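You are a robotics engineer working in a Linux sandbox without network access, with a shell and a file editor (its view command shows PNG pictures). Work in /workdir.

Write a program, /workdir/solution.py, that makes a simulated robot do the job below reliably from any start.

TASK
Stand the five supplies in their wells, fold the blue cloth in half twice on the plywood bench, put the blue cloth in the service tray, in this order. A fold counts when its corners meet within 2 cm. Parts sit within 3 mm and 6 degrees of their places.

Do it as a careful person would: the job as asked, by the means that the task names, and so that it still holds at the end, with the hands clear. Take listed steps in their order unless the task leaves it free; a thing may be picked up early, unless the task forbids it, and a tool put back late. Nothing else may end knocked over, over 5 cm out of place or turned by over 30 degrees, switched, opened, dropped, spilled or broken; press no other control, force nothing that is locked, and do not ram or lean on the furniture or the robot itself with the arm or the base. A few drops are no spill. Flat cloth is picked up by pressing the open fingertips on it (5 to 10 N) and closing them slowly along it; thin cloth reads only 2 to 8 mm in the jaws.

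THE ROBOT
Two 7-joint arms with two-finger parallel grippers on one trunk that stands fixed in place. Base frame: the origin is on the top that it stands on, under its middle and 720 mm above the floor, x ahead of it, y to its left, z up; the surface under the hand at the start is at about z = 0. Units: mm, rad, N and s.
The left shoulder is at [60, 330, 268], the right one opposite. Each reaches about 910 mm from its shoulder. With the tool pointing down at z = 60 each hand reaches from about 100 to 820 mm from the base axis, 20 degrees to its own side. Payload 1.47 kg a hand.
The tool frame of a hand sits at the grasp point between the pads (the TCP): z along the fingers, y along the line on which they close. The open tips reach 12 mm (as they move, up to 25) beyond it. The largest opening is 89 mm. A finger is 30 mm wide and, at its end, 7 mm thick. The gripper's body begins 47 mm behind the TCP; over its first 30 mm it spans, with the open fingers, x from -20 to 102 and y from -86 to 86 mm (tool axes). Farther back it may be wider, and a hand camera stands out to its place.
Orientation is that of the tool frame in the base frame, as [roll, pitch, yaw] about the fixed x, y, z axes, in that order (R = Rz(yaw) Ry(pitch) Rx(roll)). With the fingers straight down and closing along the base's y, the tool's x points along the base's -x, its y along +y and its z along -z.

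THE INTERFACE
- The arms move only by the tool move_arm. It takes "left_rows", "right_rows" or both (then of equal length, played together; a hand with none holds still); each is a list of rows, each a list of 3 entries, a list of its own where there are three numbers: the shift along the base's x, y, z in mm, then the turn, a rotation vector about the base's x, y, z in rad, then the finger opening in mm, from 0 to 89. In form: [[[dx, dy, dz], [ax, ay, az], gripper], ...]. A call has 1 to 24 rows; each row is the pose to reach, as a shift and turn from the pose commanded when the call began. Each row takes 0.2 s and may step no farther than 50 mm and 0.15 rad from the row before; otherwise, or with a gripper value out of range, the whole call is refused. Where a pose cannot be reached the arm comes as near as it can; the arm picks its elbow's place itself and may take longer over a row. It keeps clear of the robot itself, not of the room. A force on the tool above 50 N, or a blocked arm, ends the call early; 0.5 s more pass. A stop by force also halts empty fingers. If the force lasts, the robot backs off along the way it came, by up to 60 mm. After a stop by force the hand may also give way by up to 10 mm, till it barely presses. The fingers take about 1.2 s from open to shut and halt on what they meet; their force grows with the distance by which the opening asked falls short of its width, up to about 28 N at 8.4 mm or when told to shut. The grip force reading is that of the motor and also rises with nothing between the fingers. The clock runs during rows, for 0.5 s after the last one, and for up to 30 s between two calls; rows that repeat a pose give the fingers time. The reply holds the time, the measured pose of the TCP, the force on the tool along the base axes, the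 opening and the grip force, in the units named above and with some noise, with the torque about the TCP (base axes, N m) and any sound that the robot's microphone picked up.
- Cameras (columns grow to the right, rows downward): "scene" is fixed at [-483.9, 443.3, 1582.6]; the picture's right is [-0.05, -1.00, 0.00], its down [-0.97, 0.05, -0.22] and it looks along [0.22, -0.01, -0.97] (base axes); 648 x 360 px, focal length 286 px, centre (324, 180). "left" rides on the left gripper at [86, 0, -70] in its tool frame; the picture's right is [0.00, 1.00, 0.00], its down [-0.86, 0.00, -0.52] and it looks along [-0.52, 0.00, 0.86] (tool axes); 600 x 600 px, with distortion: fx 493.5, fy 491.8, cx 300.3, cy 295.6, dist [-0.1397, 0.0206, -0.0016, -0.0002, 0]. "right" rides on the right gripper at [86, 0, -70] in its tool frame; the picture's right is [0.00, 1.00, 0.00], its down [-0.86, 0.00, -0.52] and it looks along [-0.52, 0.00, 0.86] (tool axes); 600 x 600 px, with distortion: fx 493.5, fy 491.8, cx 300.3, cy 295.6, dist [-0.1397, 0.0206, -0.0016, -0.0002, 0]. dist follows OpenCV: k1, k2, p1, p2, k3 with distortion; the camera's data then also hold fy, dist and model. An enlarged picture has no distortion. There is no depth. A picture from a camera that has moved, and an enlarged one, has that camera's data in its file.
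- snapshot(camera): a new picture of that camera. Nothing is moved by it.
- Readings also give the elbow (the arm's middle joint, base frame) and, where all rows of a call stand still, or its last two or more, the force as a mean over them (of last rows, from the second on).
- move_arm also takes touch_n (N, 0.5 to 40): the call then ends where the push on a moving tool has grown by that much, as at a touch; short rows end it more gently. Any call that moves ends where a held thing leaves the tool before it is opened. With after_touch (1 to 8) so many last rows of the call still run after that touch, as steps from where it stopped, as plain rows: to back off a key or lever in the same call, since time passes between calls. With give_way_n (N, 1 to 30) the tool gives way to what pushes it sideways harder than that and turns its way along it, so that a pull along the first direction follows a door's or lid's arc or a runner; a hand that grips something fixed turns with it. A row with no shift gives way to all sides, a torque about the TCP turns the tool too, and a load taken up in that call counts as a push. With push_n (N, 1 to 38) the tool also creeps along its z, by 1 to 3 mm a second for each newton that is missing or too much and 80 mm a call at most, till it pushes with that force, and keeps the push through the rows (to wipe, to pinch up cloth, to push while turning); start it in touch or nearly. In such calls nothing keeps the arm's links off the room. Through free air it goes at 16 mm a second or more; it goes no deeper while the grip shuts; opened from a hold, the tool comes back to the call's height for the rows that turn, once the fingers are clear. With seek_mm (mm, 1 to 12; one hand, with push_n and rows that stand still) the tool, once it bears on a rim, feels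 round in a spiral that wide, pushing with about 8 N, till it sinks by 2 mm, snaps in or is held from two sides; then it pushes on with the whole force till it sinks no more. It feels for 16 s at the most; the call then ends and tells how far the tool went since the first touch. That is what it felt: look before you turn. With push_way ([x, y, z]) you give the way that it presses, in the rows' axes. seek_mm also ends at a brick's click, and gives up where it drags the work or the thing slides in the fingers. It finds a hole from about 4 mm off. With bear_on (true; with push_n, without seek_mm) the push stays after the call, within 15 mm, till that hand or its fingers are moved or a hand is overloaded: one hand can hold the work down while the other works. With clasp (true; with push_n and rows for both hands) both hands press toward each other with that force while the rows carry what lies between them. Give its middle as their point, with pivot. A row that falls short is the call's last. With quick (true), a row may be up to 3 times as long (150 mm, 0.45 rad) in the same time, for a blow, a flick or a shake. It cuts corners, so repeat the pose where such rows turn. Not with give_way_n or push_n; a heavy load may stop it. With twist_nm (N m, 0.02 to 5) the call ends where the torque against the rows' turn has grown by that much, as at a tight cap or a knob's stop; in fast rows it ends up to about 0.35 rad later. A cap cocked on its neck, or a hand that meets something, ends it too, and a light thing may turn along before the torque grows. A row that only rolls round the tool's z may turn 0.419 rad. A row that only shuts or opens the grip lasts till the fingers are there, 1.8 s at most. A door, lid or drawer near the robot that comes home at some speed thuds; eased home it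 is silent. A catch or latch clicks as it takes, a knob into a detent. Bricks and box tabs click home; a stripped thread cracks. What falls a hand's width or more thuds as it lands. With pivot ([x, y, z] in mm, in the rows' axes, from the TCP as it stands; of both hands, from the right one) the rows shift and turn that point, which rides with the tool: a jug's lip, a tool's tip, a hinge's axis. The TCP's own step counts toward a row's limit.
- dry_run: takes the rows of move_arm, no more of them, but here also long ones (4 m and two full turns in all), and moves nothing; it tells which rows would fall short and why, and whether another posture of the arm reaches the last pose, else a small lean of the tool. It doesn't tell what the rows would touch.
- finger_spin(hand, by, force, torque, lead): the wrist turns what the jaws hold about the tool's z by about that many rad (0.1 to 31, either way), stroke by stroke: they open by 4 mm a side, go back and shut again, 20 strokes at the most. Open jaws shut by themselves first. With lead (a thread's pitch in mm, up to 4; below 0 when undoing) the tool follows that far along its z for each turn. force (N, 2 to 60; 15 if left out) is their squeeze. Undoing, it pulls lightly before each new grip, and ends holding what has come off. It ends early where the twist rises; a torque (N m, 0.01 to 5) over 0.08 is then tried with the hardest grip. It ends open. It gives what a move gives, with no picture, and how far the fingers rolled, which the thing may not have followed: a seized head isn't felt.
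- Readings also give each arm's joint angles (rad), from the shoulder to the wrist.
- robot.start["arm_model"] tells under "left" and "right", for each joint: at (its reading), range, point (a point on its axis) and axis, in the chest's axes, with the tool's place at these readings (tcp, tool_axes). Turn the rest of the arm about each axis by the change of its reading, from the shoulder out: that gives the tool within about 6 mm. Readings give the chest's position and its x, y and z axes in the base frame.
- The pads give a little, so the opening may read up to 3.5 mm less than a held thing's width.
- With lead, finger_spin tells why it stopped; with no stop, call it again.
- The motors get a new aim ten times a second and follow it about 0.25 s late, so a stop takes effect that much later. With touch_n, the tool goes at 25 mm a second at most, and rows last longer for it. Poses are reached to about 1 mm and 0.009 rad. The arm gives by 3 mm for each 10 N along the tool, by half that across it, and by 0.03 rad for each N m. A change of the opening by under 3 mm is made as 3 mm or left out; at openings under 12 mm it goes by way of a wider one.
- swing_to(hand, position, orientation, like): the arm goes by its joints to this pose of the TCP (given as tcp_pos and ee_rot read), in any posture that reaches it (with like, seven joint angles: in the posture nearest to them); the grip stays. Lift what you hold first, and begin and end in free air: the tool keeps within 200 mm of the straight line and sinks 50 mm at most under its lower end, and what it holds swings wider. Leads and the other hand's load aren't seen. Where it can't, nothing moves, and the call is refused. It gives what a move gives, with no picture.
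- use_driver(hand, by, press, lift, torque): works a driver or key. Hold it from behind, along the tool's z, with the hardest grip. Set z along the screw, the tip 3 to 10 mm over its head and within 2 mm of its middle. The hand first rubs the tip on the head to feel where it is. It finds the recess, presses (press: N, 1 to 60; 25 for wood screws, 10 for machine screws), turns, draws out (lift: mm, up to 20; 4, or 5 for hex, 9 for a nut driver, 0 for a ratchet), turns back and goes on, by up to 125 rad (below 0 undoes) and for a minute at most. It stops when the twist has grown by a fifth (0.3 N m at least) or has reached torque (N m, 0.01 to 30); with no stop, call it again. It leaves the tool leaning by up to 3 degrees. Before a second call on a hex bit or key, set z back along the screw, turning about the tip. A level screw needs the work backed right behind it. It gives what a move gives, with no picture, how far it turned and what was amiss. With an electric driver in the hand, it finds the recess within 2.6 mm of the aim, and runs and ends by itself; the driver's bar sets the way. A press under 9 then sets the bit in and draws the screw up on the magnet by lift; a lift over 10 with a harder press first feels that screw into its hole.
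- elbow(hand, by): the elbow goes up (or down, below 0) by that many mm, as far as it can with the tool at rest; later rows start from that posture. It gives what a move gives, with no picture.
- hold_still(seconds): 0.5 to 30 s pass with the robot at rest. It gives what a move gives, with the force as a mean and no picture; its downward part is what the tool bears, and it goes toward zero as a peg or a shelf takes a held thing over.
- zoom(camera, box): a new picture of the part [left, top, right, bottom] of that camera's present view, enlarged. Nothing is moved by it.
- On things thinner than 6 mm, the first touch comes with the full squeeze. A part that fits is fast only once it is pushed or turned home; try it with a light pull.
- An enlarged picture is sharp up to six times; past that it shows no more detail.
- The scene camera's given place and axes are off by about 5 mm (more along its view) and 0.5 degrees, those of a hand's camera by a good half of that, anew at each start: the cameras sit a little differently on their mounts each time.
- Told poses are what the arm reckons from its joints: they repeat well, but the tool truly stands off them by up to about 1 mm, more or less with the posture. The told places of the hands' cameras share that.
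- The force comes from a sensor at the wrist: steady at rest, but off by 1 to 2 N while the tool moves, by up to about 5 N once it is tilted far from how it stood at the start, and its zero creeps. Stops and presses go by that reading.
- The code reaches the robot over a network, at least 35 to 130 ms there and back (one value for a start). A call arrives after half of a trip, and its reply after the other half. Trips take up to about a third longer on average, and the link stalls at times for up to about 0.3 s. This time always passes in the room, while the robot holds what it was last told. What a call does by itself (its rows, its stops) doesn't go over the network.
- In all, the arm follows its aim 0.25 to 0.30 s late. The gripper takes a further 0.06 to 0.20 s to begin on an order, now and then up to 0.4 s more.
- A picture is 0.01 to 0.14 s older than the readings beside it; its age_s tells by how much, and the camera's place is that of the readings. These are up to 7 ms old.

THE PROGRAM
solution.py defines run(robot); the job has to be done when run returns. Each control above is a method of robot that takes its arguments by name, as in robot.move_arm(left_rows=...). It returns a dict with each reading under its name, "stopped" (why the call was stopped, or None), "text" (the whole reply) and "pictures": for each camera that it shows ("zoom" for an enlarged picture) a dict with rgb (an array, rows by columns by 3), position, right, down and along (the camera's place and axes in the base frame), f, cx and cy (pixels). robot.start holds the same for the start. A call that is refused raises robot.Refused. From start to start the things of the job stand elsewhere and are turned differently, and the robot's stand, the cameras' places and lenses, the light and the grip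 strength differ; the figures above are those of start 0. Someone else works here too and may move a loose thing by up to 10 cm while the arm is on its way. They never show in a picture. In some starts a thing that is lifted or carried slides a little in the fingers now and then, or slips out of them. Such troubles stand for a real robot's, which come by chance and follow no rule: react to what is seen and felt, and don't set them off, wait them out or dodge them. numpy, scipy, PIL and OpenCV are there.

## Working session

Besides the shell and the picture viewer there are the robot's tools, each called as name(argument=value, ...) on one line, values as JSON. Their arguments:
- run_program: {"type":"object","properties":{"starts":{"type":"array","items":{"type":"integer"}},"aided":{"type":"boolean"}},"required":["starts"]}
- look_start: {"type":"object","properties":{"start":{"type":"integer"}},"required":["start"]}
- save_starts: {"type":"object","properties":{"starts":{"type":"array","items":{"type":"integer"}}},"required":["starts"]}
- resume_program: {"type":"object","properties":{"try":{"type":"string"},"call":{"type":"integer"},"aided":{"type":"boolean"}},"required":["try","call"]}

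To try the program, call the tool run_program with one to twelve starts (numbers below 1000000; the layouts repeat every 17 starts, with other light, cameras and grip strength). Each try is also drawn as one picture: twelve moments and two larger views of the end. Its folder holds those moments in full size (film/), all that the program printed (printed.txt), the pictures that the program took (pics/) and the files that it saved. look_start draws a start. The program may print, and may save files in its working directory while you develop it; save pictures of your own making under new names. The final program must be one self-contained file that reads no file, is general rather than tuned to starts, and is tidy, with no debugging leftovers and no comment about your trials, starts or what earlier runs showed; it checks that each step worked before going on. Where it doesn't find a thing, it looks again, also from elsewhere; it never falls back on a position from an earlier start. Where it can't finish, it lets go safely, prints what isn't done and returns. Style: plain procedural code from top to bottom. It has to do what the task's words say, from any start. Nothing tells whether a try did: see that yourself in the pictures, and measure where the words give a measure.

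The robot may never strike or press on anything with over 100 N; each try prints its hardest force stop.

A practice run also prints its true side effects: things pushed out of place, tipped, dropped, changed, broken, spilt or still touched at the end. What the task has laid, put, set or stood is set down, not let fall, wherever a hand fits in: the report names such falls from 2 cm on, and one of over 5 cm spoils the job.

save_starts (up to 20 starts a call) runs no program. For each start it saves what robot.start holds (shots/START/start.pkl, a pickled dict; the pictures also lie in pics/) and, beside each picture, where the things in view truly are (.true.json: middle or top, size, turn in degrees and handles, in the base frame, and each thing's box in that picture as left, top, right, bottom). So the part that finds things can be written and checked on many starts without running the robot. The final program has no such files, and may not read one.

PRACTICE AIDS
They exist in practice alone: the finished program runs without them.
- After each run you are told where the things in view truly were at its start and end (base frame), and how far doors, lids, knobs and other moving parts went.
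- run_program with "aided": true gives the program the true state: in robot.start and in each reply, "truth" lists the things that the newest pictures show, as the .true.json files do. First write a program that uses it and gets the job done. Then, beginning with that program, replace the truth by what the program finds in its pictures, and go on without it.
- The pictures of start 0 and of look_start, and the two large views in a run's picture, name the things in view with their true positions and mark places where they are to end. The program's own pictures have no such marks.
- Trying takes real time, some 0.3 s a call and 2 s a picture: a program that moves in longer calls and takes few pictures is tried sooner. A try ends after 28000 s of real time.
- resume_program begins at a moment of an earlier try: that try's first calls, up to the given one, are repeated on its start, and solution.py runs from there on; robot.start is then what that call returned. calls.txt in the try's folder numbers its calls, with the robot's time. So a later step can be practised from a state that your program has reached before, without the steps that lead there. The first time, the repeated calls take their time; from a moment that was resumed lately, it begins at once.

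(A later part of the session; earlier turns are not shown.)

View /tmp/ends.png

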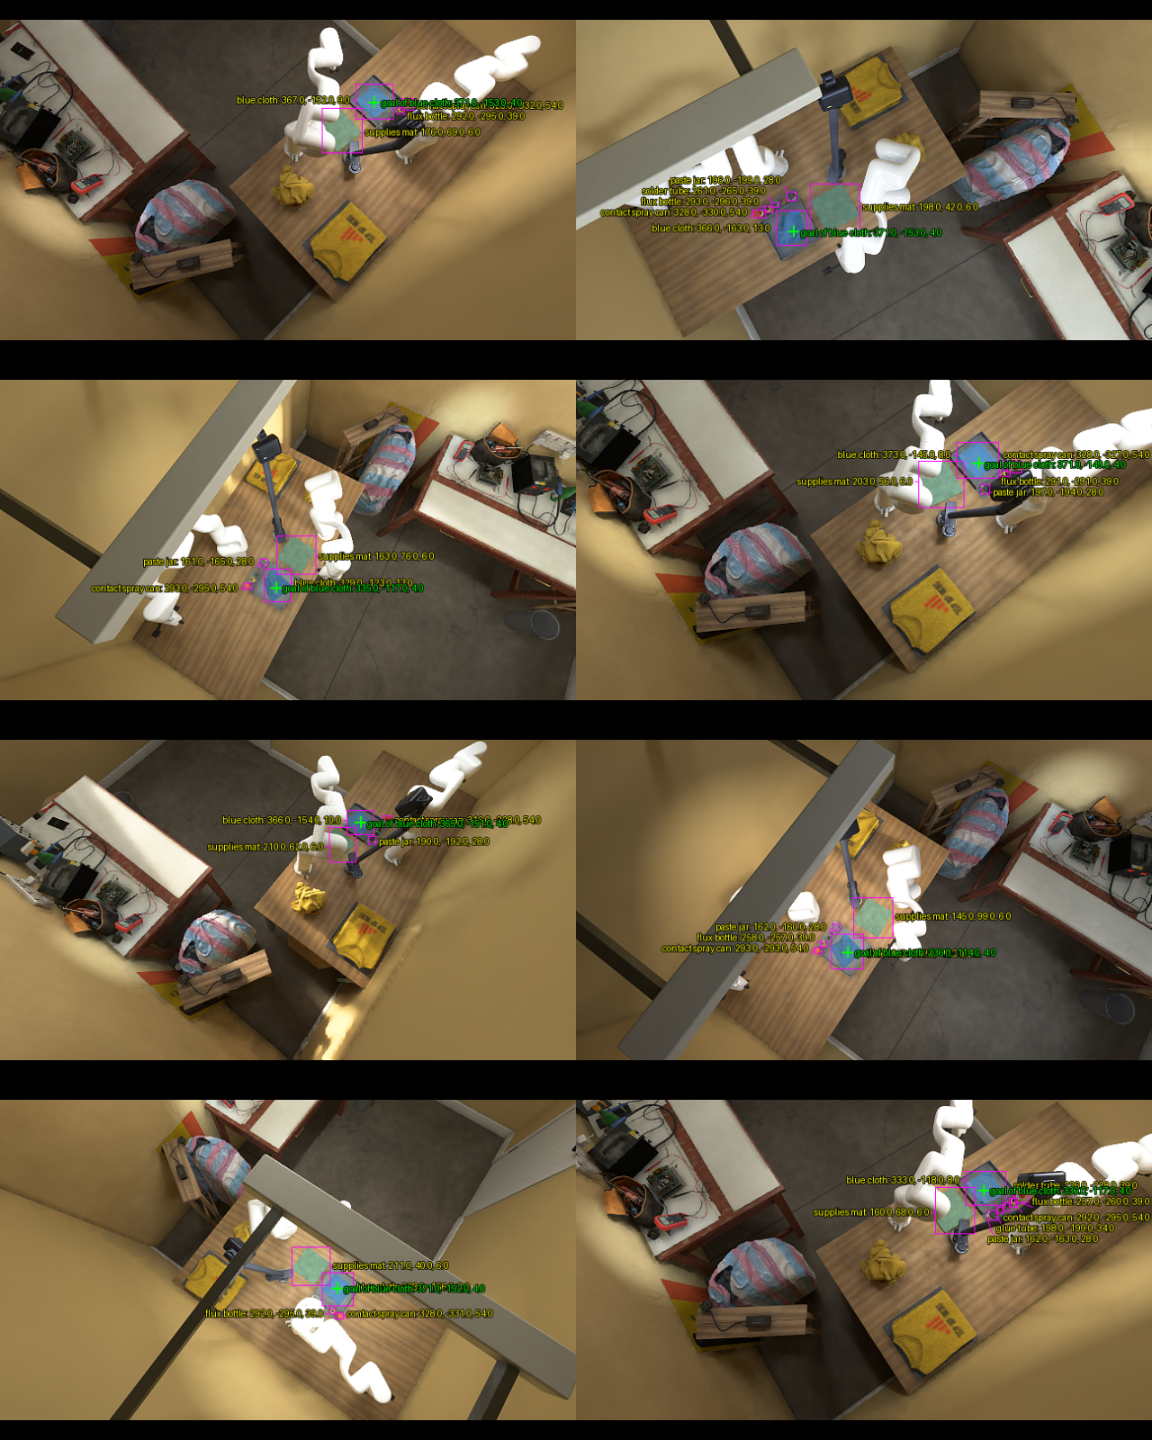

